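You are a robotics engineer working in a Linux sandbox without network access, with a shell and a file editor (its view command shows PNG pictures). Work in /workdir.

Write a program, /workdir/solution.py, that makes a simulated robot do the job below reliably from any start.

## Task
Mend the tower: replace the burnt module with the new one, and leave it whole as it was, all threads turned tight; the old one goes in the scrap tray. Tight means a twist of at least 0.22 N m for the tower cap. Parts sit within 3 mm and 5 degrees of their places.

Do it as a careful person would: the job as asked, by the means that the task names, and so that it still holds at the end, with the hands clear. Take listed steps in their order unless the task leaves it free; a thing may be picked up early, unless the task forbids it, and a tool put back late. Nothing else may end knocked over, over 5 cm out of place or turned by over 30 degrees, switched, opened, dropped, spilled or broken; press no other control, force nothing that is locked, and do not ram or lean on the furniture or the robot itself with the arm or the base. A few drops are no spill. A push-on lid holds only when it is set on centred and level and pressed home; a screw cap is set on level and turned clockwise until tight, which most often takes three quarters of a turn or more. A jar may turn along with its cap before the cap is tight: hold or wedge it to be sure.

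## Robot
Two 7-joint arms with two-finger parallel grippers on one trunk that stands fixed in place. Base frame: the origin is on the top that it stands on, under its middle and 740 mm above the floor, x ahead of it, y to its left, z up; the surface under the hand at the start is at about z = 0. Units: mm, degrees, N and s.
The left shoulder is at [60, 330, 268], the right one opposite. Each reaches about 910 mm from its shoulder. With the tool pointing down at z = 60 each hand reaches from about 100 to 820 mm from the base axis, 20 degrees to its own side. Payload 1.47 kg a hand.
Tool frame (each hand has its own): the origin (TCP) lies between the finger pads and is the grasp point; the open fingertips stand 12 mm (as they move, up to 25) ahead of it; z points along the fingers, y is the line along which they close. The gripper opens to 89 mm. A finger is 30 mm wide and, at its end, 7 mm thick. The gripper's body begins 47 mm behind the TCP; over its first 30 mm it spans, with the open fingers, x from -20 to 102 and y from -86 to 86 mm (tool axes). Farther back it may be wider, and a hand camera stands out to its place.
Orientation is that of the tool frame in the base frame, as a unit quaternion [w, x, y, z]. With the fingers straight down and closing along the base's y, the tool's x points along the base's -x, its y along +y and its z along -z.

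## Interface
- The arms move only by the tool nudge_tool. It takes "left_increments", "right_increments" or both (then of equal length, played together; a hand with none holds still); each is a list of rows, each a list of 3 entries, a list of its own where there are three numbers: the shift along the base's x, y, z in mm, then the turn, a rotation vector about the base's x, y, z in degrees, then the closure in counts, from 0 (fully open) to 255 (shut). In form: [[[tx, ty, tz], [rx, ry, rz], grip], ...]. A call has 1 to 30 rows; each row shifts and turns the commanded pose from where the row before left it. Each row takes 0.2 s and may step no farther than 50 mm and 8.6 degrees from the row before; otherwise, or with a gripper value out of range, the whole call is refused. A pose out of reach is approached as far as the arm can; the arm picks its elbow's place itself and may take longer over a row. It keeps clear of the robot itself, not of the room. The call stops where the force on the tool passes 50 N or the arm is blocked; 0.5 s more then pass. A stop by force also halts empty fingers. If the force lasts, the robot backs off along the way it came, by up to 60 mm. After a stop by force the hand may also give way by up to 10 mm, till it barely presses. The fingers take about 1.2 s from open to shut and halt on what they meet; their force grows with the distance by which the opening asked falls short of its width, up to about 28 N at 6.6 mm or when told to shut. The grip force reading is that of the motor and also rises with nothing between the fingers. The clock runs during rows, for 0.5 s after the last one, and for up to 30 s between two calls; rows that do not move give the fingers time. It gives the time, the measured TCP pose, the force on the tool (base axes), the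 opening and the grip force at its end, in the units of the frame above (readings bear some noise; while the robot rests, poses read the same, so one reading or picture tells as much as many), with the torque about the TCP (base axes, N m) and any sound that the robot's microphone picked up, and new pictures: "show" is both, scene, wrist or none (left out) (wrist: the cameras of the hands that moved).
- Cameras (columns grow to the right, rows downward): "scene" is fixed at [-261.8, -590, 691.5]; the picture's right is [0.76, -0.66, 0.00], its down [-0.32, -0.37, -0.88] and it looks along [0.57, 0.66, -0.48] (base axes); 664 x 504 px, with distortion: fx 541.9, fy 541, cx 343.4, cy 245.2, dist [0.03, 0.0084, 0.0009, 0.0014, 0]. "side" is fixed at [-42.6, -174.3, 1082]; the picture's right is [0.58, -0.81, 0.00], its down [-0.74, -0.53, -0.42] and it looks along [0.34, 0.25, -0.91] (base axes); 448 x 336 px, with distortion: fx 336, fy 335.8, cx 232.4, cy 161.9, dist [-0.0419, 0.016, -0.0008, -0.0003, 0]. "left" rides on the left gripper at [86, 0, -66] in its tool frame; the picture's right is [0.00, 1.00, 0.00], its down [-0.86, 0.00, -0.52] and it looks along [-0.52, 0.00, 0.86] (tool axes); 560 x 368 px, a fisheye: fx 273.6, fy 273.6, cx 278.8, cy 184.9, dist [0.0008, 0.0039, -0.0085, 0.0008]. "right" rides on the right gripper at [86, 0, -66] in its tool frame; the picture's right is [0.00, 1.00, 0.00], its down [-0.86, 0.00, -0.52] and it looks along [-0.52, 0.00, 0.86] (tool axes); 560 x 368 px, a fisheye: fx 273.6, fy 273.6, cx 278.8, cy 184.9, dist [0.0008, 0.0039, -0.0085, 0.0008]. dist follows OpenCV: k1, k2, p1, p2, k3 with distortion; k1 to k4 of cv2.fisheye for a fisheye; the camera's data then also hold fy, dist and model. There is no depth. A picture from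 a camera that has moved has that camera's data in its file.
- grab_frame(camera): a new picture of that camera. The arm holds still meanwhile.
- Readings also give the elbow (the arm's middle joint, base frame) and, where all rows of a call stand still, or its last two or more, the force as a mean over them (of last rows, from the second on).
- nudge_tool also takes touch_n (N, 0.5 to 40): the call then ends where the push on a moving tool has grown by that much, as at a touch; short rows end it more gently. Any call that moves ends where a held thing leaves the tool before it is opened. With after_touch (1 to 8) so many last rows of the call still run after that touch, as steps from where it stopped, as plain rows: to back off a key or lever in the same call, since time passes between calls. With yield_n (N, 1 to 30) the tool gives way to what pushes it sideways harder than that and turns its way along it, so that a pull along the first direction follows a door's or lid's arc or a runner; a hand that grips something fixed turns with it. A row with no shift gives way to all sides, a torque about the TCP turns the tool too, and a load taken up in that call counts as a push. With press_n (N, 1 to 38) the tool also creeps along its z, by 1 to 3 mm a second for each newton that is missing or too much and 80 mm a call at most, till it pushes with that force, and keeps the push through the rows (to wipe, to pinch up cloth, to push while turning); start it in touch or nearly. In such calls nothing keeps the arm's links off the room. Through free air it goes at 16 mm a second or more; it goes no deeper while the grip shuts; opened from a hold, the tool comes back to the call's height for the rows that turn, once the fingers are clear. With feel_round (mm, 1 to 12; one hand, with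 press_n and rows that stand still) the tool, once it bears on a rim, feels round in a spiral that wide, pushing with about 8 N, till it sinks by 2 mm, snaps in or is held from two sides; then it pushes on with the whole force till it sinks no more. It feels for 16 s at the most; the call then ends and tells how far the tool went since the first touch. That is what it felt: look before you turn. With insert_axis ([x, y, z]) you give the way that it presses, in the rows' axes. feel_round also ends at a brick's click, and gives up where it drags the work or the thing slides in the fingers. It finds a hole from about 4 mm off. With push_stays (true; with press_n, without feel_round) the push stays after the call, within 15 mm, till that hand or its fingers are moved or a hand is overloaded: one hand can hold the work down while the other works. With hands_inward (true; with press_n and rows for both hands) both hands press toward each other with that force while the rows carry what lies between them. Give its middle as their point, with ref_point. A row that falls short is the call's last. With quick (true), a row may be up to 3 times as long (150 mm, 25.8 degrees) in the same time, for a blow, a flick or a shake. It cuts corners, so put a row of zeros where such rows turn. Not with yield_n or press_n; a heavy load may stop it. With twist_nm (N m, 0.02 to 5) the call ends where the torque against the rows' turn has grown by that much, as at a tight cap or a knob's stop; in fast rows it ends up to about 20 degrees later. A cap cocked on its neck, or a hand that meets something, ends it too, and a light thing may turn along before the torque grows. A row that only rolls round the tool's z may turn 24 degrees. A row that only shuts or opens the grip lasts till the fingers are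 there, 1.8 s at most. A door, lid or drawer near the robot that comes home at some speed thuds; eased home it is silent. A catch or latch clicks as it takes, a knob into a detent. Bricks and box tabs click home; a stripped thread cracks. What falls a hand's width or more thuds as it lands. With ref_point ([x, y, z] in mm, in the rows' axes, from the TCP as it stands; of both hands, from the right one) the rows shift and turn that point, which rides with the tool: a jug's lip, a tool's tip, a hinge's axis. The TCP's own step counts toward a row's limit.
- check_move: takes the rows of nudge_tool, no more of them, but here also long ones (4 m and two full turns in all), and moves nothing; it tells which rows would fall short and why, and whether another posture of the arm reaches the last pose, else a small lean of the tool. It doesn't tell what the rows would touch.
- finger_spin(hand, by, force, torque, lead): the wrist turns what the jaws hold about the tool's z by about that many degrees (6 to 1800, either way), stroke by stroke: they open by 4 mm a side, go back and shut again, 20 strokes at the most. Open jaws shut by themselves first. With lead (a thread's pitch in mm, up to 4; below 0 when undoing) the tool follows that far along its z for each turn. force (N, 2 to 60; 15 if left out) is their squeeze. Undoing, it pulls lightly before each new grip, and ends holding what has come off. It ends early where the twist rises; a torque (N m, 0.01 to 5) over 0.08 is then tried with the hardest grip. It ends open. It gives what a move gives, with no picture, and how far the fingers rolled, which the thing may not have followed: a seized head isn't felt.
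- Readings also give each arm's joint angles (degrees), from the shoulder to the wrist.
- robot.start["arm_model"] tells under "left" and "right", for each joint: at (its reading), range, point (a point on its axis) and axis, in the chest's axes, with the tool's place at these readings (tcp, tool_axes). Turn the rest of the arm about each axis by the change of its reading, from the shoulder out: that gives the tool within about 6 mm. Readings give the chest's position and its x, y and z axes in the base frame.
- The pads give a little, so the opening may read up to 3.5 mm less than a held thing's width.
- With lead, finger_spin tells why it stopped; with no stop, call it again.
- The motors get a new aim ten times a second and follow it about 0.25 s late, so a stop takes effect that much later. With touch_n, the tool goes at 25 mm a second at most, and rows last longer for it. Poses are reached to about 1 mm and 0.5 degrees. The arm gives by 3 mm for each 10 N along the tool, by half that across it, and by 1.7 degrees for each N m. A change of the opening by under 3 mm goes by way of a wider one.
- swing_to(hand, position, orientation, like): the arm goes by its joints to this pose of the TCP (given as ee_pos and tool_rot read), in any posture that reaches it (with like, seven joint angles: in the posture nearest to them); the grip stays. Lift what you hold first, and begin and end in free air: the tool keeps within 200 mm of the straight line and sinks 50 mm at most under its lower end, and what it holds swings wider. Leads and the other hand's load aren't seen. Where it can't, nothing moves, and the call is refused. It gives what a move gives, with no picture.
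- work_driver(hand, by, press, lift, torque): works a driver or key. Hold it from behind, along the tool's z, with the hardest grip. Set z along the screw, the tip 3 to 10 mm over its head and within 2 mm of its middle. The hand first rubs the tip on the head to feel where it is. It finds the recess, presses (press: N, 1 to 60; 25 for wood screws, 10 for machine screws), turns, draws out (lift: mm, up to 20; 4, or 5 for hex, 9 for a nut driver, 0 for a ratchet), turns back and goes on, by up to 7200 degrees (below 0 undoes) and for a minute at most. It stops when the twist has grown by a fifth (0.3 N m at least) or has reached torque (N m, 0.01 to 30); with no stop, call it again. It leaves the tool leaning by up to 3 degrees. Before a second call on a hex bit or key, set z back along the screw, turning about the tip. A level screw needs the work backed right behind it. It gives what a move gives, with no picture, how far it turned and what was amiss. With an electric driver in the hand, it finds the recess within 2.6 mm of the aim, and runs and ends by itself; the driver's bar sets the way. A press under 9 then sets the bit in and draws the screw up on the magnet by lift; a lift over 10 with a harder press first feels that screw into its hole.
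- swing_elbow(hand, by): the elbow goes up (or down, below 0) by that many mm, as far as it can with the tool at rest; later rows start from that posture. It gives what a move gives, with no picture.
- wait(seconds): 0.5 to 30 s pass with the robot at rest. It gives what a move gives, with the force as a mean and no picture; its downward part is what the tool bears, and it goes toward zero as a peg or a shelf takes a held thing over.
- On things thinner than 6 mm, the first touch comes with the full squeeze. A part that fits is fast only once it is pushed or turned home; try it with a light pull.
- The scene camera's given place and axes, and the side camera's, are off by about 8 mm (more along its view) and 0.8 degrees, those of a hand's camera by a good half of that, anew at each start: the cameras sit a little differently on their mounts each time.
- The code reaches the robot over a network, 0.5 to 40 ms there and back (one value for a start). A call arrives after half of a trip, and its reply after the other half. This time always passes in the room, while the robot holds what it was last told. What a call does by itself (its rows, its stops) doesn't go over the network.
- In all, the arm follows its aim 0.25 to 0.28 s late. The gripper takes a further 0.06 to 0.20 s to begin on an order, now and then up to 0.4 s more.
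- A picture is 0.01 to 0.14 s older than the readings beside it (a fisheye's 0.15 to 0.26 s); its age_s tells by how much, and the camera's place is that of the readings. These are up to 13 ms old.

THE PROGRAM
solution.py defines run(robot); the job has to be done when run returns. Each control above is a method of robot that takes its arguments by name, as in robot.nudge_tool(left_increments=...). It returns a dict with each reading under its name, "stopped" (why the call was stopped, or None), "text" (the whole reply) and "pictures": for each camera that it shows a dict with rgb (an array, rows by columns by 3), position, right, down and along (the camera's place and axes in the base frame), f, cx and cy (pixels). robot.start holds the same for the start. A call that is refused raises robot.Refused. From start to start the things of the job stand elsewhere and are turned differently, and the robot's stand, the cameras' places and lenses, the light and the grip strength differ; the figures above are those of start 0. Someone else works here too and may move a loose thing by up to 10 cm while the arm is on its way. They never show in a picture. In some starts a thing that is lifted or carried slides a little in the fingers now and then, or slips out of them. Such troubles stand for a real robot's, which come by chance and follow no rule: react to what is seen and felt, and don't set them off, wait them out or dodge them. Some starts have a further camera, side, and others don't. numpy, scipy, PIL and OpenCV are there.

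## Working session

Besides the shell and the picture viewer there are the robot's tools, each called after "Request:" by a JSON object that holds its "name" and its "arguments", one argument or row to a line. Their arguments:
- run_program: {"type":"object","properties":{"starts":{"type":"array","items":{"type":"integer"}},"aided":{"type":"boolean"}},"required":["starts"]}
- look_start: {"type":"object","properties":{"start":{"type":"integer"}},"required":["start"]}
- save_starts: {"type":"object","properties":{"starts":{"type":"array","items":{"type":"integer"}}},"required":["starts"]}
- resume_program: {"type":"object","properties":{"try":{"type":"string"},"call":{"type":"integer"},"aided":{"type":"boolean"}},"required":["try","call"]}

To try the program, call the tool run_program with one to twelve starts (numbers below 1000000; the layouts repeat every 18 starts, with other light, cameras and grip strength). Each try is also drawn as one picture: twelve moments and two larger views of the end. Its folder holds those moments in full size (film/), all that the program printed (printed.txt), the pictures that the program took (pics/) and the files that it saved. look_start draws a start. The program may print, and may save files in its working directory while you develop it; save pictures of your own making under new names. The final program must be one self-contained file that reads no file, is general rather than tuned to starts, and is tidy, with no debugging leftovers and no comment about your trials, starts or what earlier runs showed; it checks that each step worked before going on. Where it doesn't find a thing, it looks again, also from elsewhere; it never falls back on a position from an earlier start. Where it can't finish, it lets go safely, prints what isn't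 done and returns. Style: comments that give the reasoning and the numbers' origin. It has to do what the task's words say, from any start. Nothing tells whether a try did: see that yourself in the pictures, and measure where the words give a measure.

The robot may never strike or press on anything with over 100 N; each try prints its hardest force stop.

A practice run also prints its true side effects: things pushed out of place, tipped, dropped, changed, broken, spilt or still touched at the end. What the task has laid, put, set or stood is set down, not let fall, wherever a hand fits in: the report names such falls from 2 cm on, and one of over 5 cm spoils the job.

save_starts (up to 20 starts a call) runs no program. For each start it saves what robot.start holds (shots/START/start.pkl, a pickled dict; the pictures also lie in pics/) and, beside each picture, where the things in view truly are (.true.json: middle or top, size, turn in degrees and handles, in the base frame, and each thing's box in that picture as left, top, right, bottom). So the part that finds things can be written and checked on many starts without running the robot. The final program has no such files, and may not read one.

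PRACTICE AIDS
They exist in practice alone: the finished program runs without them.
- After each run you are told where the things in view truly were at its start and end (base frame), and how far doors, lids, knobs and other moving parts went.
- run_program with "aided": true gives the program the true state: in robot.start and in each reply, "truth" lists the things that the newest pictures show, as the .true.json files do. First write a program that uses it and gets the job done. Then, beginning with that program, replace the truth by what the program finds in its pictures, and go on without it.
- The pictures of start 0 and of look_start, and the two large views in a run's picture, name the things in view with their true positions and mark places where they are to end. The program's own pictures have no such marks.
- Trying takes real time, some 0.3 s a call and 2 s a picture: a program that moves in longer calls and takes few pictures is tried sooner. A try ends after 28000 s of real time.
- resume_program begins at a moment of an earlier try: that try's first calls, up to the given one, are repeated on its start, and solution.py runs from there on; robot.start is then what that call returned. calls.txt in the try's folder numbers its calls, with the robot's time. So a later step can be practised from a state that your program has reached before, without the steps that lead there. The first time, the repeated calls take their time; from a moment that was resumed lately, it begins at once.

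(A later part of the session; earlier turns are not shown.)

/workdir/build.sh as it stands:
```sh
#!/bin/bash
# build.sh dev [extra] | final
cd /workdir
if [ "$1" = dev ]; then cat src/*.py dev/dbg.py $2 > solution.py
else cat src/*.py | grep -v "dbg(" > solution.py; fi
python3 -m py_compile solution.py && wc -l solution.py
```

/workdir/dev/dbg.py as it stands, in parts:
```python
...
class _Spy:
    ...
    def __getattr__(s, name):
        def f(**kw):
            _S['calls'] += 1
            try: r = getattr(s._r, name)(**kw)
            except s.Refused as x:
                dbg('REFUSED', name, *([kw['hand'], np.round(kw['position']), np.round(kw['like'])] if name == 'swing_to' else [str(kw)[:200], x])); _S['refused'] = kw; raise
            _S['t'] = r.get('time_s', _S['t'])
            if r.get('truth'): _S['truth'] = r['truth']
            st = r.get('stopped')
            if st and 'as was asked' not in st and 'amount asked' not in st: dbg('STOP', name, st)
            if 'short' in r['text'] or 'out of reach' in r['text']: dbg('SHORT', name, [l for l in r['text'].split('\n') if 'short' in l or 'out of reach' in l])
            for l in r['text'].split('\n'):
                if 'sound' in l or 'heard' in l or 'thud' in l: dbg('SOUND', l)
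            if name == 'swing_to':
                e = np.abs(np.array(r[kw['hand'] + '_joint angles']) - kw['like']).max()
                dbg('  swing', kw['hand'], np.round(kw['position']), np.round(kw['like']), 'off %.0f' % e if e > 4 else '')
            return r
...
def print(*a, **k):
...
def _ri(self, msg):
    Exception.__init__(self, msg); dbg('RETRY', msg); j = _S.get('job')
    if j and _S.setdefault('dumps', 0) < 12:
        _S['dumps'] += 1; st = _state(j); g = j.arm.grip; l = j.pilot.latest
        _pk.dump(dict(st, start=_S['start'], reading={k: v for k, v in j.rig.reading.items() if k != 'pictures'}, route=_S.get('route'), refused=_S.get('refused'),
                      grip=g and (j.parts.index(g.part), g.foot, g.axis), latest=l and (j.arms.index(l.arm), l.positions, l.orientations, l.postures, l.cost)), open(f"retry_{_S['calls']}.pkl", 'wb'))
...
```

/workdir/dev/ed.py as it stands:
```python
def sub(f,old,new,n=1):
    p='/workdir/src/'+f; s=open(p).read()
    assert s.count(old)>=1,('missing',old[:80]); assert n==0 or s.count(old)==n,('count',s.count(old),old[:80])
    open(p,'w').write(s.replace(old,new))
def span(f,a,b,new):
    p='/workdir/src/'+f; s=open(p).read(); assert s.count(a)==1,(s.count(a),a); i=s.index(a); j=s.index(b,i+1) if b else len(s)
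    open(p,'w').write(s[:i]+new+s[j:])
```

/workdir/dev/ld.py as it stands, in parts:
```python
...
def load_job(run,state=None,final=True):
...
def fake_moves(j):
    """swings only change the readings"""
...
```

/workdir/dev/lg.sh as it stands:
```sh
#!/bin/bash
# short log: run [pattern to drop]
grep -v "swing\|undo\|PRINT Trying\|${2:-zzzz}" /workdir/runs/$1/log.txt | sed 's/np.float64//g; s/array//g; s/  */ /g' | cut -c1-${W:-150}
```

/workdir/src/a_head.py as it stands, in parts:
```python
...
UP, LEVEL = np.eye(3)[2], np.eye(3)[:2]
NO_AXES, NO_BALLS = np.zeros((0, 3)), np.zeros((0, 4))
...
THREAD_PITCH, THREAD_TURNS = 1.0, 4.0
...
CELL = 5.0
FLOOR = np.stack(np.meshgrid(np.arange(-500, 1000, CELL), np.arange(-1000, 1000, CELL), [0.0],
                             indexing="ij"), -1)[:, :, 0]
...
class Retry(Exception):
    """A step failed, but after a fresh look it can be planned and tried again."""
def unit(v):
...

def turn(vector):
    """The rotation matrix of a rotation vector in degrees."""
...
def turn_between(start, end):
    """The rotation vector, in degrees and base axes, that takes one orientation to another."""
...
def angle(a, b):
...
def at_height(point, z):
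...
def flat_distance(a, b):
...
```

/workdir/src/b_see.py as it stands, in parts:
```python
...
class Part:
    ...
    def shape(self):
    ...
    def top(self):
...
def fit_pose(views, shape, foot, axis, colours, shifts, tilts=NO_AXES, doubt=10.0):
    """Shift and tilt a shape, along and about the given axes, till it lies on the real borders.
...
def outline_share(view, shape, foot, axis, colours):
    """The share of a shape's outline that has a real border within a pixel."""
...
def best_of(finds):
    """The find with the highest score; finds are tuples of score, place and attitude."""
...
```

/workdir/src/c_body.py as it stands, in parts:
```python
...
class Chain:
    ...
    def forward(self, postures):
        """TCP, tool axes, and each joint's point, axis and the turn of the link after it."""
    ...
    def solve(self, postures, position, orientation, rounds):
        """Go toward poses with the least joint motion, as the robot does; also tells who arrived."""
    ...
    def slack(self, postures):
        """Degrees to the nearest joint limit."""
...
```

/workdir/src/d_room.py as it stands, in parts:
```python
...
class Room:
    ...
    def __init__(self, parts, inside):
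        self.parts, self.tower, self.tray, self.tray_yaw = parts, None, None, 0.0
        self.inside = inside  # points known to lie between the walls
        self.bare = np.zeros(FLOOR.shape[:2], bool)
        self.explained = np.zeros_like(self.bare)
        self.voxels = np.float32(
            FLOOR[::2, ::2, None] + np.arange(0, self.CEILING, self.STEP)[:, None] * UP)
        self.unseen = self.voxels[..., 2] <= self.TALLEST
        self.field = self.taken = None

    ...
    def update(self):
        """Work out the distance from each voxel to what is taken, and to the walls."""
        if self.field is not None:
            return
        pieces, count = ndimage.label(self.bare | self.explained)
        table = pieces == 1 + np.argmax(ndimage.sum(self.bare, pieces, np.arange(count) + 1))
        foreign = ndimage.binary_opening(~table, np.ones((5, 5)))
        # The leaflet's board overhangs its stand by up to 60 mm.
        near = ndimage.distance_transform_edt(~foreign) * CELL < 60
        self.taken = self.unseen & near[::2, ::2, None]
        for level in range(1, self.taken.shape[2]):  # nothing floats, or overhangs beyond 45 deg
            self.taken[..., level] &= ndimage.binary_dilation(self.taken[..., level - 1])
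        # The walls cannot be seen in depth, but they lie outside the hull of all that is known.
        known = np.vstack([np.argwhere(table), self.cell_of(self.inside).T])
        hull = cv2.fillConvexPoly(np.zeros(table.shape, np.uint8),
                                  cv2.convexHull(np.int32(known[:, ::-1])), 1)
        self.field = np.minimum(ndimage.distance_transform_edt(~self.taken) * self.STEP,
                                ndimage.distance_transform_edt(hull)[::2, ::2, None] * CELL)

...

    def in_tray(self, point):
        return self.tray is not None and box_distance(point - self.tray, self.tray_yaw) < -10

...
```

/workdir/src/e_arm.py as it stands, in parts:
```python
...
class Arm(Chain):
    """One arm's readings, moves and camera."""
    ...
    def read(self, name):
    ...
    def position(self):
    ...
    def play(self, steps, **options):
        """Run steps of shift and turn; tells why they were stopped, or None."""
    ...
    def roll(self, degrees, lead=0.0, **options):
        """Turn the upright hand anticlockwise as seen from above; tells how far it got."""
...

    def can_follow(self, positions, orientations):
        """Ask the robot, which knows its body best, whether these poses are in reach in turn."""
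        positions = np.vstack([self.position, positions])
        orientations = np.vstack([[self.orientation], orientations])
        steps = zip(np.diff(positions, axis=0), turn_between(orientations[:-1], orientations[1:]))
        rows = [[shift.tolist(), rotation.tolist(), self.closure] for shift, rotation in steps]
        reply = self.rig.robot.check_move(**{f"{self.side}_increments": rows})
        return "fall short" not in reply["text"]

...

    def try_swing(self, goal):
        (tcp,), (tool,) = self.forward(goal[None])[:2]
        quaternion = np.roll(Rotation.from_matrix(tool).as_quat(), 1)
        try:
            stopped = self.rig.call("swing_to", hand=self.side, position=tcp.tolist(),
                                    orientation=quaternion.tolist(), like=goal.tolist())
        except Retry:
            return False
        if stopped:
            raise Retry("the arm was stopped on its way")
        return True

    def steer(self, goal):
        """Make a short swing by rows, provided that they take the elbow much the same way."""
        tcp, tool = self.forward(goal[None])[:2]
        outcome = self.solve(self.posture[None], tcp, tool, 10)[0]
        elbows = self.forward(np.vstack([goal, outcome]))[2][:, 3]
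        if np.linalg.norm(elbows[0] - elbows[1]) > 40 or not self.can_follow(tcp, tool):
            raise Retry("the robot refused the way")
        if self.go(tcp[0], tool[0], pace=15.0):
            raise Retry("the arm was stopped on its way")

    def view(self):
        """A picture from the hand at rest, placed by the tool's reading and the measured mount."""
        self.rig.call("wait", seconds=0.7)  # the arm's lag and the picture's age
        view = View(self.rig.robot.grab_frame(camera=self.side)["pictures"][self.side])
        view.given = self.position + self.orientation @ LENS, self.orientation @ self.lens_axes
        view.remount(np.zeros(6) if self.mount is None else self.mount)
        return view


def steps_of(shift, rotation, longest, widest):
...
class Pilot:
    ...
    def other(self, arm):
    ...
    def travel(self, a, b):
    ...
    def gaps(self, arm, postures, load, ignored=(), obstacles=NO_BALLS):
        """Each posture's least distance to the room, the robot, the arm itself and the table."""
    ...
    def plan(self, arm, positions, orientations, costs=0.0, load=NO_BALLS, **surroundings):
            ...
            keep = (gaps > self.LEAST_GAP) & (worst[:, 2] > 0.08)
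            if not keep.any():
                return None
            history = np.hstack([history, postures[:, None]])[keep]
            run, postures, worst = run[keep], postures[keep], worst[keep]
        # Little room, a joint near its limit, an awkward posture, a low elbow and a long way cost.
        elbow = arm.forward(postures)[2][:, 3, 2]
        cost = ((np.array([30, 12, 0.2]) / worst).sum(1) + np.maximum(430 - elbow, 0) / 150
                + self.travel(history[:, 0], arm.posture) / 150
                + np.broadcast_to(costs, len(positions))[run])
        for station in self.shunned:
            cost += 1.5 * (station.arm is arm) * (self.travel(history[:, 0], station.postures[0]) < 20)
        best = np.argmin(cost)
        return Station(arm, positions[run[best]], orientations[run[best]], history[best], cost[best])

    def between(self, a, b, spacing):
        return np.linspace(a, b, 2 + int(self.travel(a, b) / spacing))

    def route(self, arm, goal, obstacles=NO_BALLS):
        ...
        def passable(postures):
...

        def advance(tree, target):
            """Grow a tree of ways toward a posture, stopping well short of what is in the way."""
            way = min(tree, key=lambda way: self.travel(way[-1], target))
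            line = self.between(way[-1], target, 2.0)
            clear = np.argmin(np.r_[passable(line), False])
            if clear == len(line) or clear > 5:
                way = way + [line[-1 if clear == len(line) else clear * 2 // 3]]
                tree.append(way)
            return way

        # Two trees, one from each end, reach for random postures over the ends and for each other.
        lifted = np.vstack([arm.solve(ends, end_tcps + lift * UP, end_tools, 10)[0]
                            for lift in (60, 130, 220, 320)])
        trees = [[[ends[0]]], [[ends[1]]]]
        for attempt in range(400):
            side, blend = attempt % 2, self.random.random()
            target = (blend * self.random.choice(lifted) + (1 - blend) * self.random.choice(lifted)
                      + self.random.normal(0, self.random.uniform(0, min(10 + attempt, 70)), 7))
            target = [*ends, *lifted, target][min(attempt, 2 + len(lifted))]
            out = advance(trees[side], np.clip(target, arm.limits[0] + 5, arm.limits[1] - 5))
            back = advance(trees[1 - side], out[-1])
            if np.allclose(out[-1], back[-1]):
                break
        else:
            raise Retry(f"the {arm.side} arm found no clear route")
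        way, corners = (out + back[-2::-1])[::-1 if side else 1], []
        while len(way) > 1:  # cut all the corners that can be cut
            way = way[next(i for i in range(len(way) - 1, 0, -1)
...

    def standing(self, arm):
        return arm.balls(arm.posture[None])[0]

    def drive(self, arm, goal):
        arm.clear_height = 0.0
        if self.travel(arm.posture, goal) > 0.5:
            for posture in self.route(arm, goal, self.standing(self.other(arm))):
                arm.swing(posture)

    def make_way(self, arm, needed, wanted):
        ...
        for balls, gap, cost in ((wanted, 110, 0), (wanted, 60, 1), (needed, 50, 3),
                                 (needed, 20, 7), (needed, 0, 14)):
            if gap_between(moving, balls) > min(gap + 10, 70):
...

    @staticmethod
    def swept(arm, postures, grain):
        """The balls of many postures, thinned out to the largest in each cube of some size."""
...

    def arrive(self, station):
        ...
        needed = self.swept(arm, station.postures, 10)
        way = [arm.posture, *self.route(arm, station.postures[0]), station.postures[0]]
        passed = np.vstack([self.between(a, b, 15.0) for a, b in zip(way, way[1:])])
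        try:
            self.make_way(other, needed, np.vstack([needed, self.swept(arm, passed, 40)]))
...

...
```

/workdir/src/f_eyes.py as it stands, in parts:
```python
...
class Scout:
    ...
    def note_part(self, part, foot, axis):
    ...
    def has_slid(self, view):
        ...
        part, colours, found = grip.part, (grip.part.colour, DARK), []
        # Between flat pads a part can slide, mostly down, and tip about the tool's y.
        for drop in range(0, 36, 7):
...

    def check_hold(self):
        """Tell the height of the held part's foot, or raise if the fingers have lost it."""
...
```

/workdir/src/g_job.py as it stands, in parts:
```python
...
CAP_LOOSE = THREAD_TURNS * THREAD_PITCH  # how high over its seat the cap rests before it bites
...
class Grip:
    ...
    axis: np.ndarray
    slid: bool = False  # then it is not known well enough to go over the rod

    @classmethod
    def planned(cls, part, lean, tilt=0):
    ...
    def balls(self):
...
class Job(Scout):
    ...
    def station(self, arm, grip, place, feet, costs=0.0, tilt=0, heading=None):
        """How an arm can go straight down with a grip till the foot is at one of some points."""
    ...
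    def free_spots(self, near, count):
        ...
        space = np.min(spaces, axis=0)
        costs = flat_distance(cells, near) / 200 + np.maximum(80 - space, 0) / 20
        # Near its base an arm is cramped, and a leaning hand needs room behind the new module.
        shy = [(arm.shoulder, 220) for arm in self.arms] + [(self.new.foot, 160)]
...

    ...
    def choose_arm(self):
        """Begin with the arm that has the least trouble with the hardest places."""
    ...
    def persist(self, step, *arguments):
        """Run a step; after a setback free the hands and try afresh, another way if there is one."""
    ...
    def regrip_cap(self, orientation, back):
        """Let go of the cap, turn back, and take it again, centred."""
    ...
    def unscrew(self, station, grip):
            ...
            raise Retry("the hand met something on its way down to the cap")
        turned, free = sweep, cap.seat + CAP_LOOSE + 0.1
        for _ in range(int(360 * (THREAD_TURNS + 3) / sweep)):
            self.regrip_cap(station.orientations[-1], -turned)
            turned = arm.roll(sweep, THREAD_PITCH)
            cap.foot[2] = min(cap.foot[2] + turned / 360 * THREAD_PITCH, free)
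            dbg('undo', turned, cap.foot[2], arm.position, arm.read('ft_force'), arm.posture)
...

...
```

```bash
cd /workdir && cat > /tmp/e.py <<'EOF'
exec(open('/workdir/dev/ed.py').read())
span('f_eyes.py','''        # Between flat pads a part can slide, mostly''','    def check_hold(self):','''        # Between flat pads a part can slide down, and tip about the tool's y. What seems to be
        # a shift along the line of sight or across the pads is the camera's error, or soot.
        ways = np.array([unit(part.centre - view.position), axes[:, 1], -UP])
        for drop in range(0, 36, 7):
            pose = fit_pose([view], part.shape, part.foot - drop * UP, part.axis, colours,
                            ways, ways[1:2], doubt=6)
            found.append((outline_share(view, part.shape, *pose, colours), *pose))
        share, foot, axis = best_of(found)
        drop = np.linalg.lstsq(ways.T, foot - part.foot, rcond=0.1)[0][2]
        # What is left of the mount's error makes a part seem up to 3 mm and 4 degrees off.
        slid = share > 0.3 and (abs(drop) > 5 or angle(axis, part.axis) > 7)
        dbg('grip', part.name, 'drop', drop, 'tip', angle(axis, part.axis), 'share', share, 'open', self.arm.read('opening'), 'SLID' * bool(slid))
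        if slid:
            grip.foot, grip.axis, grip.slid = (part.foot - drop * UP - tcp) @ axes, axis @ axes, True
        return slid

''')
span('e_arm.py','    def can_follow(self','    def try_swing(self','''    def legs(self, positions, orientations):
        """The shifts and turns that lead through some poses, from where the tool is."""
        orientations = np.vstack([[self.orientation], orientations])
        return zip(np.diff(np.vstack([self.position, positions]), axis=0),
                   turn_between(orientations[:-1], orientations[1:]))

    def can_follow(self, positions, orientations):
        """Ask the robot, which knows its body best, whether these poses are in reach in turn."""
        rows = [[shift.tolist(), rotation.tolist(), self.closure]
                for shift, rotation in self.legs(positions, orientations)]
        reply = self.rig.robot.check_move(**{f"{self.side}_increments": rows})
        return "fall short" not in reply["text"]

    def follow(self, postures):
        """Go gently, by rows, through closely spaced postures.

        Rows leave the elbow to the robot; where it strays, a swing on the spot brings it back.
        """
        for piece in np.array_split(postures, 1 + len(postures) // 8):
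            if self.play([step for leg in self.legs(*self.forward(piece)[:2])
                          for step in steps_of(*leg, 16.0, 7.0)]):
                raise Retry("the arm was stopped on its way")
            actual, planned = self.balls(np.array([self.posture, piece[-1]]))
            stray = np.linalg.norm(actual - planned, axis=1).max()
            dbg('  follow', self.position.round(), 'stray', stray)
            if stray > 20 and not self.try_swing(piece[-1]) and stray > 45:
                raise Retry("the robot refused the way")

    def swing(self, goal):
        """Go straight in joint angles, in pieces that keep within what swing_to allows."""
        postures = np.linspace(self.posture, goal, 3 + int(np.abs(goal - self.posture).max() / 2.5))
        tcp = self.forward(postures)[0]
        bulge = np.linalg.norm(tcp - np.linspace(tcp[0], tcp[-1], len(tcp)), axis=1).max()
        if bulge > 100 or tcp[:, 2].min() < min(tcp[0, 2], tcp[-1, 2]) - 25:
            self.swing(postures[len(postures) // 2])
            self.swing(goal)
        elif not self.try_swing(goal):
            self.follow(postures[1:])

''')
span('e_arm.py','    def steer(self','    def view(self','')
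sub('e_arm.py','''+ self.travel(history[:, 0], arm.posture) / 150''','''+ self.travel(history[:, 0], arm.posture) / (70 if arm.grip else 150)''')
span('e_arm.py','    def between(self','''        def advance(''','''    def between(self, way, spacing=2.0):
        """Evenly spaced postures along a way, less its first."""
        return np.vstack([np.linspace(a, b, 2 + int(self.travel(a, b) / spacing))[1:]
                          for a, b in zip(way, way[1:])])

    def route(self, arm, goal, obstacles=NO_BALLS):
        """A clear way to a goal, as postures from the present one on."""
        ends = np.array([arm.posture, goal])
        end_tcps = arm.forward(ends)[0]
        end_gaps = self.gaps(arm, ends, arm.load, obstacles=obstacles)

        def leeway(postures):
            # Out of a tight place the gap has to grow; the fingers never tip much beyond level.
            tcp, tool = arm.forward(postures)[:2]
            opening_up = end_gaps - 3 + 0.1 * np.linalg.norm(tcp[:, None] - end_tcps, axis=2)
            need = np.minimum(self.TRAVEL_GAP, opening_up.min(1))
            return np.min([self.gaps(arm, postures, arm.load, obstacles=obstacles) - need,
                           -30 - 100 * tool[:, 2, 2], tcp[:, 2] - min(70, *end_tcps[:, 2] - 5)], 0)

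        return (arm.grip and self.level_route(arm, ends, leeway)) or self.any_route(arm, ends, leeway)

    def level_route(self, arm, ends, leeway):
        """A way that carries a part upright, low and over the table, if there is one.

        A part that slips out on such a way does not fall far, nor off the table. The way is a
        cubic curve, whose two handles are pulled about at random as long as that improves it.
        """
        share = np.linspace(0, 1, 25 + int(self.travel(*ends) / 4))[:, None]
        line = (1 - share) * ends[0] + share * ends[1]
        tcp, tool = arm.forward(line)[:2]
        ups = unit(np.einsum("nij,nj->ni", tool, (1 - share) * tool[0, 2] + share * tool[-1, 2]))
        tool = turn(unit(np.cross(ups, UP)) * [[angle(up, UP)] for up in ups]) @ tool
        margin = min(80, *self.room.inland(tcp[[0, -1]]) - 10)
        best = np.inf, np.zeros((2, 3)), None
        for attempt in range(150):
            handles = best[1] + self.random.normal(0, self.random.uniform(5, 90), (2, 3))
            path = ((1 - share) * tcp[0] + share * tcp[-1]
                    + 3 * share * (1 - share) * ((1 - share) * handles[0] + share * handles[1]))
            postures, able = arm.solve(line, path, tool, 6)
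            leaps = np.abs(np.diff(postures, axis=0, prepend=ends[:1])).max(1)
            lack = -np.minimum([leeway(postures), 30 * (able - 1), arm.slack(postures) - 3,
                                15 - leaps, self.room.inland(path) - margin], 0).sum(0)
            exposure = np.linalg.norm(np.diff(path, axis=0), axis=1) @ path[1:, 2] / 1000
            cost = exposure + 10 * lack.mean() + 100 * lack.any()
            if cost < best[0]:
                best = cost, handles, None if lack.any() else list(postures)
            if best[2] and attempt > 50:
                break
        dbg('level route', attempt, best[0], best[1].round().tolist(), bool(best[2]))
        return best[2]

    def any_route(self, arm, ends, leeway):
        """A way that goes straight in joint angles if that is clear, else round about."""
''')
sub('e_arm.py','''            line = self.between(way[-1], target, 2.0)
            clear = np.argmin(np.r_[passable(line), False])
            if clear == len(line) or clear > 5:''','''            line = self.between([way[-1], target])
            clear = np.argmin(np.r_[leeway(line) > 0, False])
            if clear == len(line) or clear > 4:''')
sub('e_arm.py','''        lifted = np.vstack([arm.solve(ends, end_tcps + lift * UP, end_tools, 10)[0]
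                            for lift in (60, 130, 220, 320)])''','''        tcp, tool = arm.forward(ends)[:2]
        lifted = np.vstack([arm.solve(ends, tcp + lift * UP, tool, 10)[0]
                            for lift in (60, 130, 220, 320)])''')
span('e_arm.py','        way, corners = (out','    def standing(self','''        way, corners = (out + back[-2::-1])[::-1 if side else 1], [ends[0]]
        while len(way) > 1:  # cut all the corners that can be cut
            way = way[next(i for i in range(len(way) - 1, 0, -1)
                           if i == 1 or leeway(self.between([way[0], way[i]])).min() > 0):]
            corners.append(way[0])
        return corners

''')
sub('e_arm.py','''        if self.travel(arm.posture, goal) > 0.5:
            for posture in self.route(arm, goal, self.standing(self.other(arm))):
                arm.swing(posture)''','''        if self.travel(arm.posture, goal) < 0.5:
            return
        way = self.route(arm, goal, self.standing(self.other(arm)))
        if arm.grip:  # a swing is so fast that it would fling a slipping part
            arm.follow(self.between(way, 6.0))
        else:
            for posture in way[1:]:
                arm.swing(posture)''')
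sub('e_arm.py','''        way = [arm.posture, *self.route(arm, station.postures[0]), station.postures[0]]
        passed = np.vstack([self.between(a, b, 15.0) for a, b in zip(way, way[1:])])
''','''        passed = np.vstack([arm.posture, self.between(self.route(arm, station.postures[0]), 15.0)])
''')
span('d_room.py','''        foreign = ndimage.binary_opening''','''        self.taken = self.unseen &''','''        self.top = self.depth_in_hull(np.argwhere(table & self.bare))
        foreign = ndimage.binary_opening(~table, np.ones((5, 5)))
        # Within the table's outline that is a thing. The leaflet's board overhangs by 60 mm.
        near = foreign | (ndimage.distance_transform_edt(~foreign | (self.top < 30)) * CELL < 60)
''')
span('d_room.py','''        known = np.vstack([np.argwhere(table)''','''    @staticmethod
    def cell_of''','''        walls = self.depth_in_hull(np.vstack([np.argwhere(table), self.cell_of(self.inside).T]))
        self.field = np.minimum(ndimage.distance_transform_edt(~self.taken) * self.STEP,
                                walls[::2, ::2, None])

    @staticmethod
    def depth_in_hull(cells):
        """How far each cell of the map lies inside the convex hull of some cells."""
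        corners = cv2.convexHull(np.int32(cells[:, ::-1]))
        hull = cv2.fillConvexPoly(np.zeros(FLOOR.shape[:2], np.uint8), corners, 1)
        return ndimage.distance_transform_edt(hull) * CELL

''')
sub('d_room.py','self.field = self.taken = None','self.field = self.taken = self.top = None')
sub('d_room.py','''    def in_tray(self''','''    def inland(self, points):
        """How far points lie from the table's edge, as far as the table has been seen."""
        self.update()
        return self.top[tuple(self.cell_of(points))]

    def in_tray(self''')
sub('g_job.py','''        costs = flat_distance(cells, near) / 200 + np.maximum(80 - space, 0) / 20
''','''        costs = (flat_distance(cells, near) / 200 + np.maximum(80 - space, 0) / 20
                 + np.maximum(200 - room.inland(cells), 0) / 150)
''')
sub('e_arm.py','''(needed, 20, 7), (needed, 0, 14)):''','''(needed, 20, 7), (needed, 10, 10), (needed, 0, 17)):''')
sub('g_job.py','''        turned, free = sweep, cap.seat + CAP_LOOSE + 0.1
        for _ in range(int(360 * (THREAD_TURNS + 3) / sweep)):
            self.regrip_cap(station.orientations[-1], -turned)
            turned = arm.roll(sweep, THREAD_PITCH)
''','''        total, turned, free = 0.0, sweep, cap.seat + CAP_LOOSE + 0.1
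        while total < 360 * (THREAD_TURNS + 3):
            self.regrip_cap(station.orientations[-1], -turned)
            turned = arm.roll(sweep, THREAD_PITCH)
            total += max(turned, 15)
''')
EOF
python3 /tmp/e.py && sed -i "s/_S\['refused'\] = kw; raise/_S['refused'] = kw; _S['calls'] -= 1; raise/" dev/dbg.py && sed -i "s/if j and _S.setdefault('dumps', 0) < 12:/if j and 'was refused' not in msg and _S.setdefault('dumps', 0) < 12:/" dev/dbg.py && sed -i 's/"swing\\|undo/"swing\\|follow\\|undo/' dev/lg.sh && cat > dev/t13.py <<'EOF'
# plan the whole job offline from a run's surveyed state
exec(open('dev/ld.py').read())
log=[]
def dbg(*a): log.append(a)
for run in sys.argv[1:]:
    j=load_job('runs/'+run,1); fake_moves(j); t0=time.time(); print('==',run)
    def follow(self,P):
        q=self.posture[None]; sw=0; tcp,tool=self.forward(P)[:2]
        for i in range(len(P)):
            q=self.solve(q,tcp[i:i+1],tool[i:i+1],3)[0]
            if i%7==6 and np.linalg.norm(np.diff(self.balls(np.vstack([q,P[i]])),axis=0),axis=2).max()>20: sw+=1; q=P[i:i+1]
        l=[a for a in log if a[0]=='level route'][-1]
        print('  ',self.side,self.grip.part.name,'n',len(P),'swings',sw,'len %.0f'%np.linalg.norm(np.diff(tcp,axis=0),axis=1).sum(),'z',tcp[::len(P)//6,2].round(),'to',tcp[-1,:2].round(),l[1],l[-1]); self.swing(P[-1])
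    Arm.follow=follow
    for a in j.arms: a.mount=np.zeros(6)
    def grasp(o,grip): j.arm.grip=grip; grip.part.place='hand'
    def set_down(foot,o): p=j.arm.grip.part; j.note_part(p,foot,turn(j.arm.grip.tilt*o[:,1])@UP); j.arm.grip=None
    def on(*a): p=j.arm.grip.part; p.place,p.foot,p.axis='rod',at_height(j.room.tower,p.seat),UP; j.arm.grip=None; j.tight=True
    j.grasp=j.unscrew=grasp; j.set_down=set_down; j.slide_on=j.screw_on=on; j.check_hold=lambda:0; j.has_slid=lambda v:False
    Arm.rise=lambda s:None; Arm.view=lambda s:None; j.free_hands=lambda:0; j.explore=lambda p:0; spot_tray=lambda v:(1,j.room.tray,0)
    j.choose_arm()
    for p,g in ((j.cap,'table'),(j.red,'table'),(j.orange,'table'),(j.burnt,'tray'),(j.new,'rod'),(j.orange,'rod'),(j.red,'rod'),(j.cap,'rod')):
        if p is j.cap and g=='rod' and '13' in run: j.note_part(p,np.array([360.,-74.8,0]),UP)
        j.persist(j.bring,p,g)
    print('  time',time.time()-t0)
EOF
python3 dev/t13.py 017_start0 017_start2 017_start3 017_start8 015_start7 017_start13 2>&1 | sed 's/  */ /g; s/\. / /g' | uniq -c | cut -c6-
```

```text
 1 == 017_start0
 1  right cap n 30 swings 0 len 208 z [190 168 142 116 96 87.] to [350 0.] 51 True
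 1  right red module n 39 swings 0 len 205 z [192 181 168 153 136 118 98.] to [300 250.] 51 True
 1  right orange module n 30 swings 0 len 218 z [203 196 177 152 128 108.] to [ 50 150.] 51 True
 1  right burnt module n 50 swings 3 len 418 z [196 188 166 139 113 97 97.] to [208 388.] 51 True
 1  right new module n 31 swings 0 len 243 z [ 97 117 136 155 172 185 196.] to [214 99.] 51 True
 1  right orange module n 29 swings 0 len 197 z [107 129 148 165 179 191 199 203.] to [210 100.] 51 True
 1  right red module n 37 swings 0 len 211 z [ 91 97 114 137 160 181 193.] to [210 100.] 51 True
 1  right cap n 41 swings 1 len 234 z [100 143 168 182 187 188 189.] to [210 100.] 51 True
 1  time 18.090287685394287
 1 == 017_start2
 1  left cap n 29 swings 0 len 217 z [192 185 173 158 142 124 107 91.] to [500 150.] 51 True
 1  left red module n 31 swings 0 len 210 z [192 183 171 156 138 116 91.] to [400 200.] 51 True
 1  left orange module n 31 swings 0 len 305 z [199 174 144 115 94 87 101.] to [ 150 -100.] 51 True
 1  left burnt module n 35 swings 0 len 304 z [195 192 183 171 156 137 116.] to [685 54.] 51 True
 1  left new module n 28 swings 0 len 187 z [ 95 106 123 144 166 183 194.] to [404 41.] 51 True
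 1  left orange module n 31 swings 0 len 356 z [ 91 70 84 118 159 192 203.] to [400 40.] 51 True
 1  left red module n 30 swings 0 len 182 z [ 99 137 165 185 196 198.] to [400 40.] 51 True
 1  left cap n 40 swings 4 len 185 z [ 95 119 143 164 182 193 195.] to [400 40.] 51 True
 1  time 12.194030523300171
 1 == 017_start3
 1  left cap n 33 swings 3 len 227 z [193 189 181 169 152 130 103.] to [350 350.] 51 True
 1  left red module n 40 swings 0 len 215 z [191 174 151 125 103 88 86.] to [350 50.] 51 True
 1  left orange module n 35 swings 1 len 285 z [201 189 173 156 137 121 108.] to [150 50.] 51 True
 1  left burnt module n 37 swings 4 len 309 z [195 190 183 172 156 132 98.] to [248 488.] 51 True
 1  left new module n 38 swings 1 len 301 z [ 91 88 104 130 160 184 195.] to [263 198.] 51 True
 1  left orange module n 44 swings 5 len 210 z [102 117 136 157 178 194 202.] to [260 200.] 51 True
 1  left red module n 30 swings 3 len 703 z [ 80 91 175 282 391 304.] to [260 200.] 149 False
 1  left cap n 37 swings 0 len 208 z [ 92 103 124 149 172 189 193.] to [260 200.] 77 True
 1  time 13.518035173416138
 1 == 017_start8
 1  left cap n 31 swings 2 len 203 z [193 183 162 136 111 94 91.] to [ 300 -100.] 51 True
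 1  left red module n 33 swings 3 len 314 z [196 192 168 134 102 81 82.] to [350 -0.] 51 True
 1  left orange module n 32 swings 1 len 215 z [204 193 166 133 104 88 96.] to [ 300 -200.] 51 True
 1  left burnt module n 36 swings 0 len 306 z [196 191 179 161 139 116.] to [148 93.] 51 True
 1  left new module n 30 swings 0 len 181 z [ 97 118 139 159 177 190.] to [ 163 -202.] 51 True
 1  left orange module n 29 swings 0 len 197 z [117 167 196 209 212 209 204 203.] to [ 160 -200.] 51 True
 1  left red module n 35 swings 4 len 313 z [ 90 92 106 127 151 173 188.] to [ 160 -200.] 51 True
 1  left cap n 32 swings 3 len 264 z [101 142 169 184 191 192 193.] to [ 160 -200.] 51 True
 1  time 22.27439308166504
 1 == 015_start7
 1  right cap n 44 swings 0 len 260 z [194 193 178 157 132 109 92.] to [150 100.] 51 True
 1  right red module n 36 swings 3 len 1192 z [210 307 407 578 407 228.] to [500 50.] 149 False
 1  right orange module n 42 swings 0 len 276 z [201 185 164 142 122 107.] to [350 50.] 51 True
 1  left burnt module n 43 swings 0 len 380 z [197 192 169 138 109 92 97.] to [252 597.] 51 True
 1  left new module n 31 swings 0 len 207 z [ 91 97 126 164 197 212 195.] to [261 296.] 51 True
 1  left orange module n 36 swings 0 len 292 z [ 98 121 141 158 173 186.] to [262 296.] 51 True
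 1  left red module n 39 swings 0 len 367 z [ 95 104 117 133 151 169 189.] to [263 297.] 51 True
 1  right cap n 55 swings 2 len 321 z [ 96 131 156 172 182 188 193.] to [260 300.] 51 True
 1  time 24.006004095077515
 1 == 017_start13
 1  left cap n 30 swings 0 len 196 z [192 183 170 153 133 110.] to [ 200 -150.] 51 True
 1  left red module n 39 swings 1 len 214 z [191 182 175 166 154 134 104.] to [150 -50.] 51 True
 1  left orange module n 33 swings 3 len 279 z [203 199 185 165 143 122 104.] to [ 250 -250.] 51 True
 1  right burnt module n 51 swings 1 len 598 z [193 178 167 157 145 129 105.] to [ 53 -487.] 51 True
 1  right new module n 44 swings 1 len 384 z [ 97 123 147 168 183 193 196.] to [ 41 -196.] 51 True
 1  right orange module n 36 swings 1 len 241 z [ 93 103 126 155 181 197.] to [ 42 -197.] 51 True
 1  right red module n 36 swings 0 len 242 z [ 90 84 102 132 165 189.] to [ 41 -196.] 51 True
 1  right cap n 31 swings 0 len 177 z [90 76 71 71 77 84 94.] to [197 -47.] 51 True
 1  left cap n 39 swings 1 len 245 z [ 98 131 155 172 183 189 192.] to [ 40 -200.] 51 True
 1  time 28.8483726978302
```

```bash
cd /workdir && cat > /tmp/e.py <<'EOF'
exec(open('/workdir/dev/ed.py').read())
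sub('e_arm.py','''        return (arm.grip and self.level_route(arm, ends, leeway)) or self.any_route(arm, ends, leeway)
''','''        way = arm.grip and self.level_route(arm, ends, leeway)
        if arm.grip and not way and arm.grip.patience:  # another posture at the goal may have one
            arm.grip.patience -= 1
            raise Retry("there is no level way to that place")
        return way or self.any_route(arm, ends, leeway)
''')
sub('g_job.py','''    slid: bool = False  # then it is not known well enough to go over the rod
''','''    slid: bool = False  # then it is not known well enough to go over the rod
    patience: int = 2   # how often to plan anew before carrying it any way but level
''')
EOF
python3 /tmp/e.py && ./build.sh dev && cat > dev/ev.sh <<'EOF'
#!/bin/bash
# events of runs: prefix
for d in /workdir/runs/$1_start*; do echo "== $d  follows $(grep -c follow $d/log.txt) strays>20 $(grep follow $d/log.txt | awk '$NF>20' | wc -l) max $(grep follow $d/log.txt | awk '{print $NF}' | sort -n | tail -1) refused $(grep -c REFUSED $d/log.txt) short $(grep -c SHORT $d/log.txt)"
grep -h "STOP\|SLID\|twists\|SOUND\|felt\|RETRY" $d/log.txt | grep -v "was refused" | sed 's/  */ /g; s/\(felt [^]]*]\).*/\1/; s/; the commanded.*//' | cut -c1-${W:-130}; done
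EOF
chmod +x dev/ev.sh
```

```text
1911 solution.py
```

Request:
{"name": "run_program", "arguments": {
  "starts": [13,3,4,5,6,9],
  "aided": true
}}

```text
start 13: the program ran to its end; ended at 1131 s after 768 calls; force stops 0; side effects: none; picture: runs/018_start13/film.png
truly, at the start (base frame, mm): new module middle [15.0, 105.0, 19.0], turned -20.0 degrees; orange module middle [40.0, -200.0, 72.0], turned 90.0 degrees; red module middle [40.0, -200.0, 104.0], turned 90.0 degrees; tower cap middle [40.0, -200.0, 128.0], turned 90.0 degrees; burnt module middle [40.0, -200.0, 41.0], turned 90.0 degrees; scrap top [50.0, -490.0, 4.0], turned 90.0 degrees
truly, at the end (base frame, mm): new module middle [40.0, -200.0, 41.0], turned -4.0 degrees; orange module middle [40.0, -200.0, 72.0], turned 150.0 degrees; red module middle [40.0, -199.0, 104.0], turned -4.0 degrees; tower cap middle [40.0, -200.0, 128.0], turned -148.0 degrees; burnt module middle [49.0, -485.0, 23.0], turned -10.0 degrees; scrap top [50.0, -490.0, 4.0], turned 90.0 degrees; tower leaflet middle [-177.0, -246.0, 133.0], turned 86.0 degrees; scrap tray middle [50.0, -490.0, 15.0], turned 90.0 degrees
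Trying again: the left arm would fall short from this posture.
Trying again: the red module has moved.
Trying again: the cap is not where it was.
Trying again: the cap is not where it was.
Trying again: the cap is not where it was.
The tower is mended.
sim 1131 s, 740 calls, real 1003 s, cpu 81 s

start 3: the program ran to its end; ended at 758 s after 492 calls; force stops 0; side effects: none; picture: runs/018_start3/film.png
truly, at the start (base frame, mm): new module middle [240.0, -63.0, 19.0], turned 133.0 degrees; orange module middle [260.0, 200.0, 72.0], turned -90.0 degrees; red module middle [260.0, 200.0, 104.0], turned -90.0 degrees; tower cap middle [260.0, 200.0, 128.0], turned -90.0 degrees; burnt module middle [260.0, 200.0, 41.0], turned -90.0 degrees; scrap top [250.0, 490.0, 4.0], turned -90.0 degrees; tower leaflet middle [572.0, 321.0, 133.0], turned -104.0 degrees; scrap tray middle [250.0, 490.0, 15.0], turned -90.0 degrees
truly, at the end (base frame, mm): new module middle [261.0, 200.0, 41.0], turned -167.0 degrees; orange module middle [260.0, 200.0, 72.0], turned -108.0 degrees; red module middle [259.0, 200.0, 104.0], turned -66.0 degrees; tower cap middle [260.0, 200.0, 128.0], turned -123.0 degrees; burnt module middle [256.0, 490.0, 23.0], turned -20.0 degrees; scrap top [250.0, 490.0, 4.0], turned -90.0 degrees; scrap tray middle [250.0, 490.0, 15.0], turned -90.0 degrees; tower leaflet middle [572.0, 321.0, 133.0], turned -104.0 degrees; hard hat middle [480.0, 720.0, 70.0], turned -70.0 degrees
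Trying again: the cap is not where it was.
Trying again: the cap is not where it was.
Trying again: the cap is not where it was.
The tower is mended.
sim 758 s, 492 calls, real 694 s, cpu 36 s

start 4: the program ran to its end; ended at 605 s after 379 calls; force stops 0; side effects: none; picture: runs/018_start4/film.png
truly, at the start (base frame, mm): new module middle [201.0, -23.0, 19.0], turned 163.0 degrees; orange module middle [260.0, 200.0, 72.0], turned -90.0 degrees; red module middle [260.0, 200.0, 104.0], turned -90.0 degrees; tower cap middle [260.0, 200.0, 128.0], turned -90.0 degrees; burnt module middle [260.0, 200.0, 41.0], turned -90.0 degrees; scrap top [250.0, 490.0, 4.0], turned -90.0 degrees; hard hat middle [480.0, 720.0, 70.0], turned -70.0 degrees; scrap tray middle [250.0, 490.0, 15.0], turned -90.0 degrees; tower leaflet middle [537.0, 174.0, 133.0], turned -73.0 degrees
truly, at the end (base frame, mm): new module middle [260.0, 200.0, 41.0], turned 83.0 degrees; orange module middle [260.0, 200.0, 72.0], turned -139.0 degrees; red module middle [260.0, 200.0, 104.0], turned 40.0 degrees; tower cap middle [260.0, 200.0, 128.0], turned 74.0 degrees; burnt module middle [256.0, 494.0, 23.0], turned 0.0 degrees; scrap top [250.0, 490.0, 4.0], turned -90.0 degrees; scrap tray middle [250.0, 490.0, 15.0], turned -90.0 degrees; tower leaflet middle [537.0, 174.0, 133.0], turned -73.0 degrees
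Trying again: there is no level way to that place.
Trying again: there is no level way to that place.
The tower is mended.
sim 605 s, 379 calls, real 612 s, cpu 28 s

start 5: the program ran to its end; ended at 684 s after 477 calls; force stops 0; side effects: none; picture: runs/018_start5/film.png
truly, at the start (base frame, mm): new module middle [343.0, -76.0, 19.0], turned -83.0 degrees; orange module middle [210.0, 200.0, 72.0], turned -90.0 degrees; red module middle [210.0, 200.0, 104.0], turned -90.0 degrees; tower cap middle [210.0, 200.0, 128.0], turned -90.0 degrees; burnt module middle [210.0, 200.0, 41.0], turned -90.0 degrees; scrap top [200.0, 490.0, 4.0], turned -90.0 degrees; tower leaflet middle [541.0, 278.0, 133.0], turned -89.0 degrees; hard hat middle [430.0, 720.0, 70.0], turned -70.0 degrees; scrap tray middle [200.0, 490.0, 15.0], turned -90.0 degrees
truly, at the end (base frame, mm): new module middle [210.0, 200.0, 41.0], turned 77.0 degrees; orange module middle [210.0, 200.0, 73.0], turned -99.0 degrees; red module middle [210.0, 200.0, 105.0], turned -49.0 degrees; tower cap middle [249.0, 49.0, 11.0], turned -75.0 degrees; burnt module middle [205.0, 491.0, 23.0], turned -79.0 degrees; scrap top [200.0, 490.0, 4.0], turned -90.0 degrees; scrap tray middle [200.0, 490.0, 15.0], turned -90.0 degrees
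Trying again: the red module is not where it was.
Trying again: the red module is not where it was.
Trying again: the red module is not where it was.
Stopped: the red module cannot be found. Not done: put the red module back; screw the cap on tight; look the finished work over.
sim 684 s, 475 calls, real 685 s, cpu 46 s

start 6: the program ran to its end; ended at 583 s after 396 calls; force stops 0; side effects: none; picture: runs/018_start6/film.png
truly, at the start (base frame, mm): new module middle [221.0, -5.0, 19.0], turned -153.0 degrees; orange module middle [260.0, 200.0, 72.0], turned -90.0 degrees; red module middle [260.0, 200.0, 104.0], turned -90.0 degrees; tower cap middle [260.0, 200.0, 128.0], turned -90.0 degrees; burnt module middle [260.0, 200.0, 41.0], turned -90.0 degrees; scrap top [250.0, 490.0, 4.0], turned -90.0 degrees; scrap tray middle [250.0, 490.0, 15.0], turned -90.0 degrees; hard hat middle [480.0, 720.0, 70.0], turned -70.0 degrees; tower leaflet middle [587.0, 293.0, 133.0], turned -109.0 degrees
truly, at the end (base frame, mm): new module middle [259.0, 200.0, 41.0], turned -93.0 degrees; orange module middle [259.0, 200.0, 72.0], turned -141.0 degrees; red module middle [260.0, 200.0, 104.0], turned 149.0 degrees; tower cap middle [260.0, 200.0, 128.0], turned -62.0 degrees; burnt module middle [235.0, 496.0, 23.0], turned -150.0 degrees; scrap top [250.0, 490.0, 4.0], turned -90.0 degrees; notebook middle [420.0, -350.0, 7.0], turned -96.0 degrees; scrap tray middle [250.0, 490.0, 15.0], turned -90.0 degrees; tower leaflet middle [587.0, 293.0, 133.0], turned -109.0 degrees
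Trying again: the new module has moved.
The tower is mended.
sim 583 s, 396 calls, real 613 s, cpu 24 s

start 9: the program ran to its end; ended at 738 s after 481 calls; force stops 0; side effects: none; picture: runs/018_start9/film.png
truly, at the start (base frame, mm): new module middle [195.0, 69.0, 19.0], turned 109.0 degrees; orange module middle [260.0, 200.0, 72.0], turned -90.0 degrees; red module middle [260.0, 200.0, 104.0], turned -90.0 degrees; tower cap middle [260.0, 200.0, 128.0], turned -90.0 degrees; burnt module middle [260.0, 200.0, 41.0], turned -90.0 degrees; scrap top [250.0, 490.0, 4.0], turned -90.0 degrees; tower leaflet middle [502.0, 143.0, 133.0], turned -85.0 degrees; scrap tray middle [250.0, 490.0, 15.0], turned -90.0 degrees
truly, at the end (base frame, mm): new module middle [260.0, 200.0, 41.0], turned 49.0 degrees; orange module middle [260.0, 200.0, 72.0], turned -80.0 degrees; red module middle [260.0, 199.0, 104.0], turned 80.0 degrees; tower cap middle [260.0, 200.0, 128.0], turned 112.0 degrees; burnt module middle [255.0, 490.0, 23.0], turned 150.0 degrees; scrap top [250.0, 490.0, 4.0], turned -90.0 degrees; tower leaflet middle [502.0, 143.0, 133.0], turned -85.0 degrees; scrap tray middle [250.0, 490.0, 15.0], turned -90.0 degrees
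Trying again: there is no level way to that place.
Trying again: there is no level way to that place.
Trying again: there is no level way to that place.
Trying again: there is no level way to that place.
Trying again: there is no level way to that place.
Trying again: the cap is not where it was.
The tower is mended.
sim 738 s, 481 calls, real 715 s, cpu 40 s
```

```bash
cd /workdir; dev/ev.sh 018
```

```text
== /workdir/runs/018_start13  follows 92 strays>20 41 max 122.78 refused 28 short 4
[83 141s] RETRY the left arm would fall short from this posture
[277 422s] STOP nudge_tool stopped in row 7 (left hand): the arm was blocked (arm near the other arm)
[277 422s] RETRY the arm was stopped on its way
[278 424s] STOP nudge_tool stopped in row 4 (left hand): the arm was blocked (arm near the other arm)
[278 424s] RETRY the arm was stopped on its way
[279 425s] STOP nudge_tool stopped in row 2 (left hand): the arm was blocked (arm near the other arm)
[279 425s] RETRY the arm was stopped on its way
[279 425s] RETRY the right arm cannot get out of the way
[280 427s] STOP nudge_tool stopped in row 2 (left hand): the arm was blocked (arm near the other arm)
[280 427s] RETRY the arm was stopped on its way
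[386 605s] RETRY the robot refused the way
[387 607s] RETRY the robot refused the way
[389 613s] RETRY the robot refused the way
[389 613s] RETRY the left arm cannot get out of the way
[416 669s] 52.14 felt [ 0.38 0.51 52.14]
[456 726s] RETRY the red module has moved
[497 783s] RETRY the cap is not where it was
[518 809s] RETRY the cap is not where it was
[536 834s] RETRY the cap is not where it was
[707 1061s] twists [0.15 0.3 0.54 0.49]
[717 1086s] RETRY the robot refused the way
[718 1088s] RETRY the robot refused the way
[718 1088s] RETRY the right arm cannot get out of the way
[731 1111s] RETRY the robot refused the way
[732 1113s] RETRY the robot refused the way
[732 1113s] RETRY the right arm found no clear route
[732 1113s] RETRY the right arm cannot get out of the way
== /workdir/runs/018_start3  follows 46 strays>20 14 max 53.2 refused 0 short 0
[257 416s] STOP nudge_tool stopped in row 2 (left hand): it sank and bears again, or is held from two sides
[257 416s] 54.1 felt [ 0.27 1.23 54.1 ]
[289 469s] STOP nudge_tool stopped in row 2 (left hand): it sank and bears again, or is held from two sides
[289 469s] 56.94 felt [-0.25 0.38 56.94]
[350 546s] RETRY the cap is not where it was
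[372 578s] RETRY the cap is not where it was
[392 603s] RETRY the cap is not where it was
[437 666s] STOP nudge_tool stopped in row 2 (left hand): it sank and bears again, or is held from two sides
[437 666s] 122.41 felt [ -0.28 0.24 122.41]
[478 741s] twists [0.24 0.21 0.39 0.46]
== /workdir/runs/018_start4  follows 46 strays>20 16 max 42.95 refused 0 short 0
[112 192s] RETRY there is no level way to that place
[114 195s] RETRY there is no level way to that place
[324 513s] STOP nudge_tool stopped in row 2 (left hand): it sank and bears again, or is held from two sides
[324 513s] 122.1 felt [ 0.35 0.07 122.1 ]
[364 586s] twists [0.26 0.42 0.49]
== /workdir/runs/018_start5  follows 41 strays>20 14 max 53.72 refused 2 short 1
[341 504s] RETRY the red module is not where it was
[377 549s] RETRY the red module is not where it was
[400 576s] RETRY the red module is not where it was
== /workdir/runs/018_start6  follows 43 strays>20 29 max 53.6 refused 0 short 0
[204 310s] RETRY the new module has moved
[381 565s] twists [0.17 0.3 0.39 0.33 0.34 0.57]
== /workdir/runs/018_start9  follows 51 strays>20 26 max 62.37 refused 0 short 0
[125 196s] RETRY there is no level way to that place
[153 240s] RETRY there is no level way to that place
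[155 242s] RETRY there is no level way to that place
[268 423s] RETRY there is no level way to that place
[270 426s] RETRY there is no level way to that place
[338 533s] RETRY the cap is not where it was
[463 712s] twists [0.31 0.36 0.39 0.35 0.22 0.24 0.54]
```

```bash
cd /workdir && W=170 dev/lg.sh 018_start5 | sed -n '/put the red module back/,$p' | head -32; echo; W=170 dev/lg.sh 018_start3 | sed -n '/screw the cap on/,$p' | head -16; W=170 dev/lg.sh 018_start9 | sed -n '/screw the cap on/,$p' | head -7;  W=170 dev/lg.sh 018_start13 | sed -n '/screw the cap on/,$p' | head -7
```

```text
[273 421s] == put the red module back
[273 421s] way red module left 0.0 2.53 5.02
[277 425s] refresh red module 0.92 [350.5 99.05 0. ] [0. 0. 1.] [350.19 98.95 0. ]
[277 425s] TRUTH-seen red module [-0.5 -0.05 0.5 ] tilt 0 0
[281 430s] refresh red module 0.95 [350.6 99.36 0. ] [0. 0. 1.] [350.5 99.05 0. ]
[281 430s] TRUTH-seen red module [-0.6 -0.36 0.5 ] tilt 0 0
[285 435s] grip red module drop -0.94 tip 0.78 share 0.66 open 49.2 
[285 435s] level route 51 40.35 [[-213.0, 1.0, -76.0], [-9.0, -108.0, 59.0]] True
[285 435s] level route 51 31.36 [[-35.0, -24.0, -0.0], [47.0, -19.0, 21.0]] True
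[300 453s] grip red module drop -1.03 tip 0.91 share 0.65 open 49.2 
[305 460s] 135.0 over rod [ 0.14 -0.05 135. ]
[306 464s] 106.5 on rod [ 0.74 -0.55 106.5 ] [ 0.6 -0.7 -0.5]
[307 466s] 86.0 slide [ 0.58 -0.49 86. ] [ 0.1 -0.2 0.6] stopped in row 10 (left hand): the force on the tool changed by as much as was asked; the commanded pose now lies
[310 469s] on rod? red module [((0.15), (-0.1)), ((0.05), (32.0)), ((0.02), (35.8))]
[314 475s] on rod? red module [((0.27), (0.3)), ((0.27), (0.4)), ((0.08), (17.1))]
[317 478s] search red module [210.31 199.66 20. ] 0.0 [None, None]
[322 481s] search red module [256.72 241.6 20. ] 0.0 [None, None]
[325 485s] search red module [256.72 241.6 20. ] 0.54 [([212.44, 276.16, 0. ]), ([0., 0., 1.])]
[329 492s] search red module [210.31 199.66 20. ] 0.56 [([191.42, 103.57, 0. ]), ([0., 0., 1.])]
[329 492s] TRUTH-seen red module [18.58 96.43 86.5 ] tilt 0 0
[337 501s] TRUTH-seen red module [18.58 96.43 86.5 ] tilt 0 0
[337 501s] found again red module [191.42 103.57 0. ] [0. 0. 1.]
[337 501s] way red module left 0.0 4.11 4.5
[341 504s] refresh red module 0.06 [159.82 377.07 0. ] [0. 0. 1.] [191.42 103.57 0. ]
[341 504s] RETRY the red module is not where it was
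[344 508s] search red module [191.42 103.57 20. ] 0.0 [None, None]
[349 513s] search red module [256.63 241.63 20. ] 0.64 [([228.73, 514.49, 29. ]), ([0.29, 0.96, 0. ])]
[353 519s] search red module [228.73 514.49 20. ] 0.57 [([222.79, 125.27, 0. ]), ([0., 0., 1.])]
[357 524s] search red module [228.73 514.49 20. ] 0.0 [None, None]
[362 528s] search red module [256.54 241.7 20. ] 0.53 [([183.99, 87.86, 0. ]), ([0., 0., 1.])]
[365 531s] search red module [222.79 125.27 20. ] 0.55 [([171.49, 136.58, 0. ]), ([0., 0., 1.])]
[365 531s] TRUTH-seen red module [38.51 63.42 86.5 ] tilt 0 0

[340 535s] == screw the cap on tight
[340 535s] way cap left 0.0 2.46 4.16
[346 541s] refresh cap 0.94 [349.63 50.62 0. ] [0. 0. 1.] [349.86 50.67 0. ]
[346 541s] TRUTH-seen cap [-0.63 0.38 0.5 ] tilt 0 0
[350 546s] refresh cap 0.17 [453.79 135.21 0. ] [0. 0. 1.] [349.63 50.62 0. ]
[350 546s] RETRY the cap is not where it was
[356 555s] search cap [349.63 50.62 20. ] 0.94 [([349.5, 49.6, 0. ]), ([0., 0., 1.])]
[356 555s] TRUTH-seen cap [-0.5 1.4 0.5] tilt 0 0
[364 569s] TRUTH-seen cap [-0.52 -0.24 0.5 ] tilt 0 0
[364 569s] found again cap [349.52 51.24 0. ] [0. 0. 1.]
[364 569s] way cap left 0.0 1.82 4.77
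[368 572s] refresh cap 0.93 [349.3 51.12 0. ] [0. 0. 1.] [349.52 51.24 0. ]
[368 572s] TRUTH-seen cap [-0.3 -0.12 0.5 ] tilt 0 0
[372 578s] refresh cap 0.0 [491.14 120.08 0. ] [0. 0. 1.] [349.3 51.12 0. ]
[372 578s] RETRY the cap is not where it was
[378 588s] search cap [349.3 51.12 20. ] 0.91 [([346.41, 47.78, 21. ]), ([ 0., 0., -1.])]
[330 524s] == screw the cap on tight
[330 524s] way cap left 0.0 2.42 4.73
[334 528s] refresh cap 0.93 [251.82 -98.96 0. ] [0. 0. 1.] [251.62 -99.03 0. ]
[334 528s] TRUTH-seen cap [ 0.18 -0.04 0.5 ] tilt 0 0
[338 533s] refresh cap 0.0 [173.44 27.77 0. ] [0. 0. 1.] [251.82 -98.96 0. ]
[338 533s] RETRY the cap is not where it was
[344 544s] search cap [251.82 -98.96 20. ] 0.94 [([252.59, -99.42, 21. ]), ([ 0., 0., -1.])]
[488 769s] == screw the cap on tight
[488 769s] way cap right 0.0 3.26 None
[488 769s] way cap right 32.0 2.26 None
[488 769s] way cap left 0.0 2.05 6.78
[488 769s] way cap left 32.0 2.43 None
[493 777s] refresh cap 0.95 [ 199.07 -150.45 0. ] [0. 0. 1.] [ 199.09 -150.33 0. ]
[493 777s] TRUTH-seen cap [-0.07 -0.55 0.5 ] tilt 0 0
```

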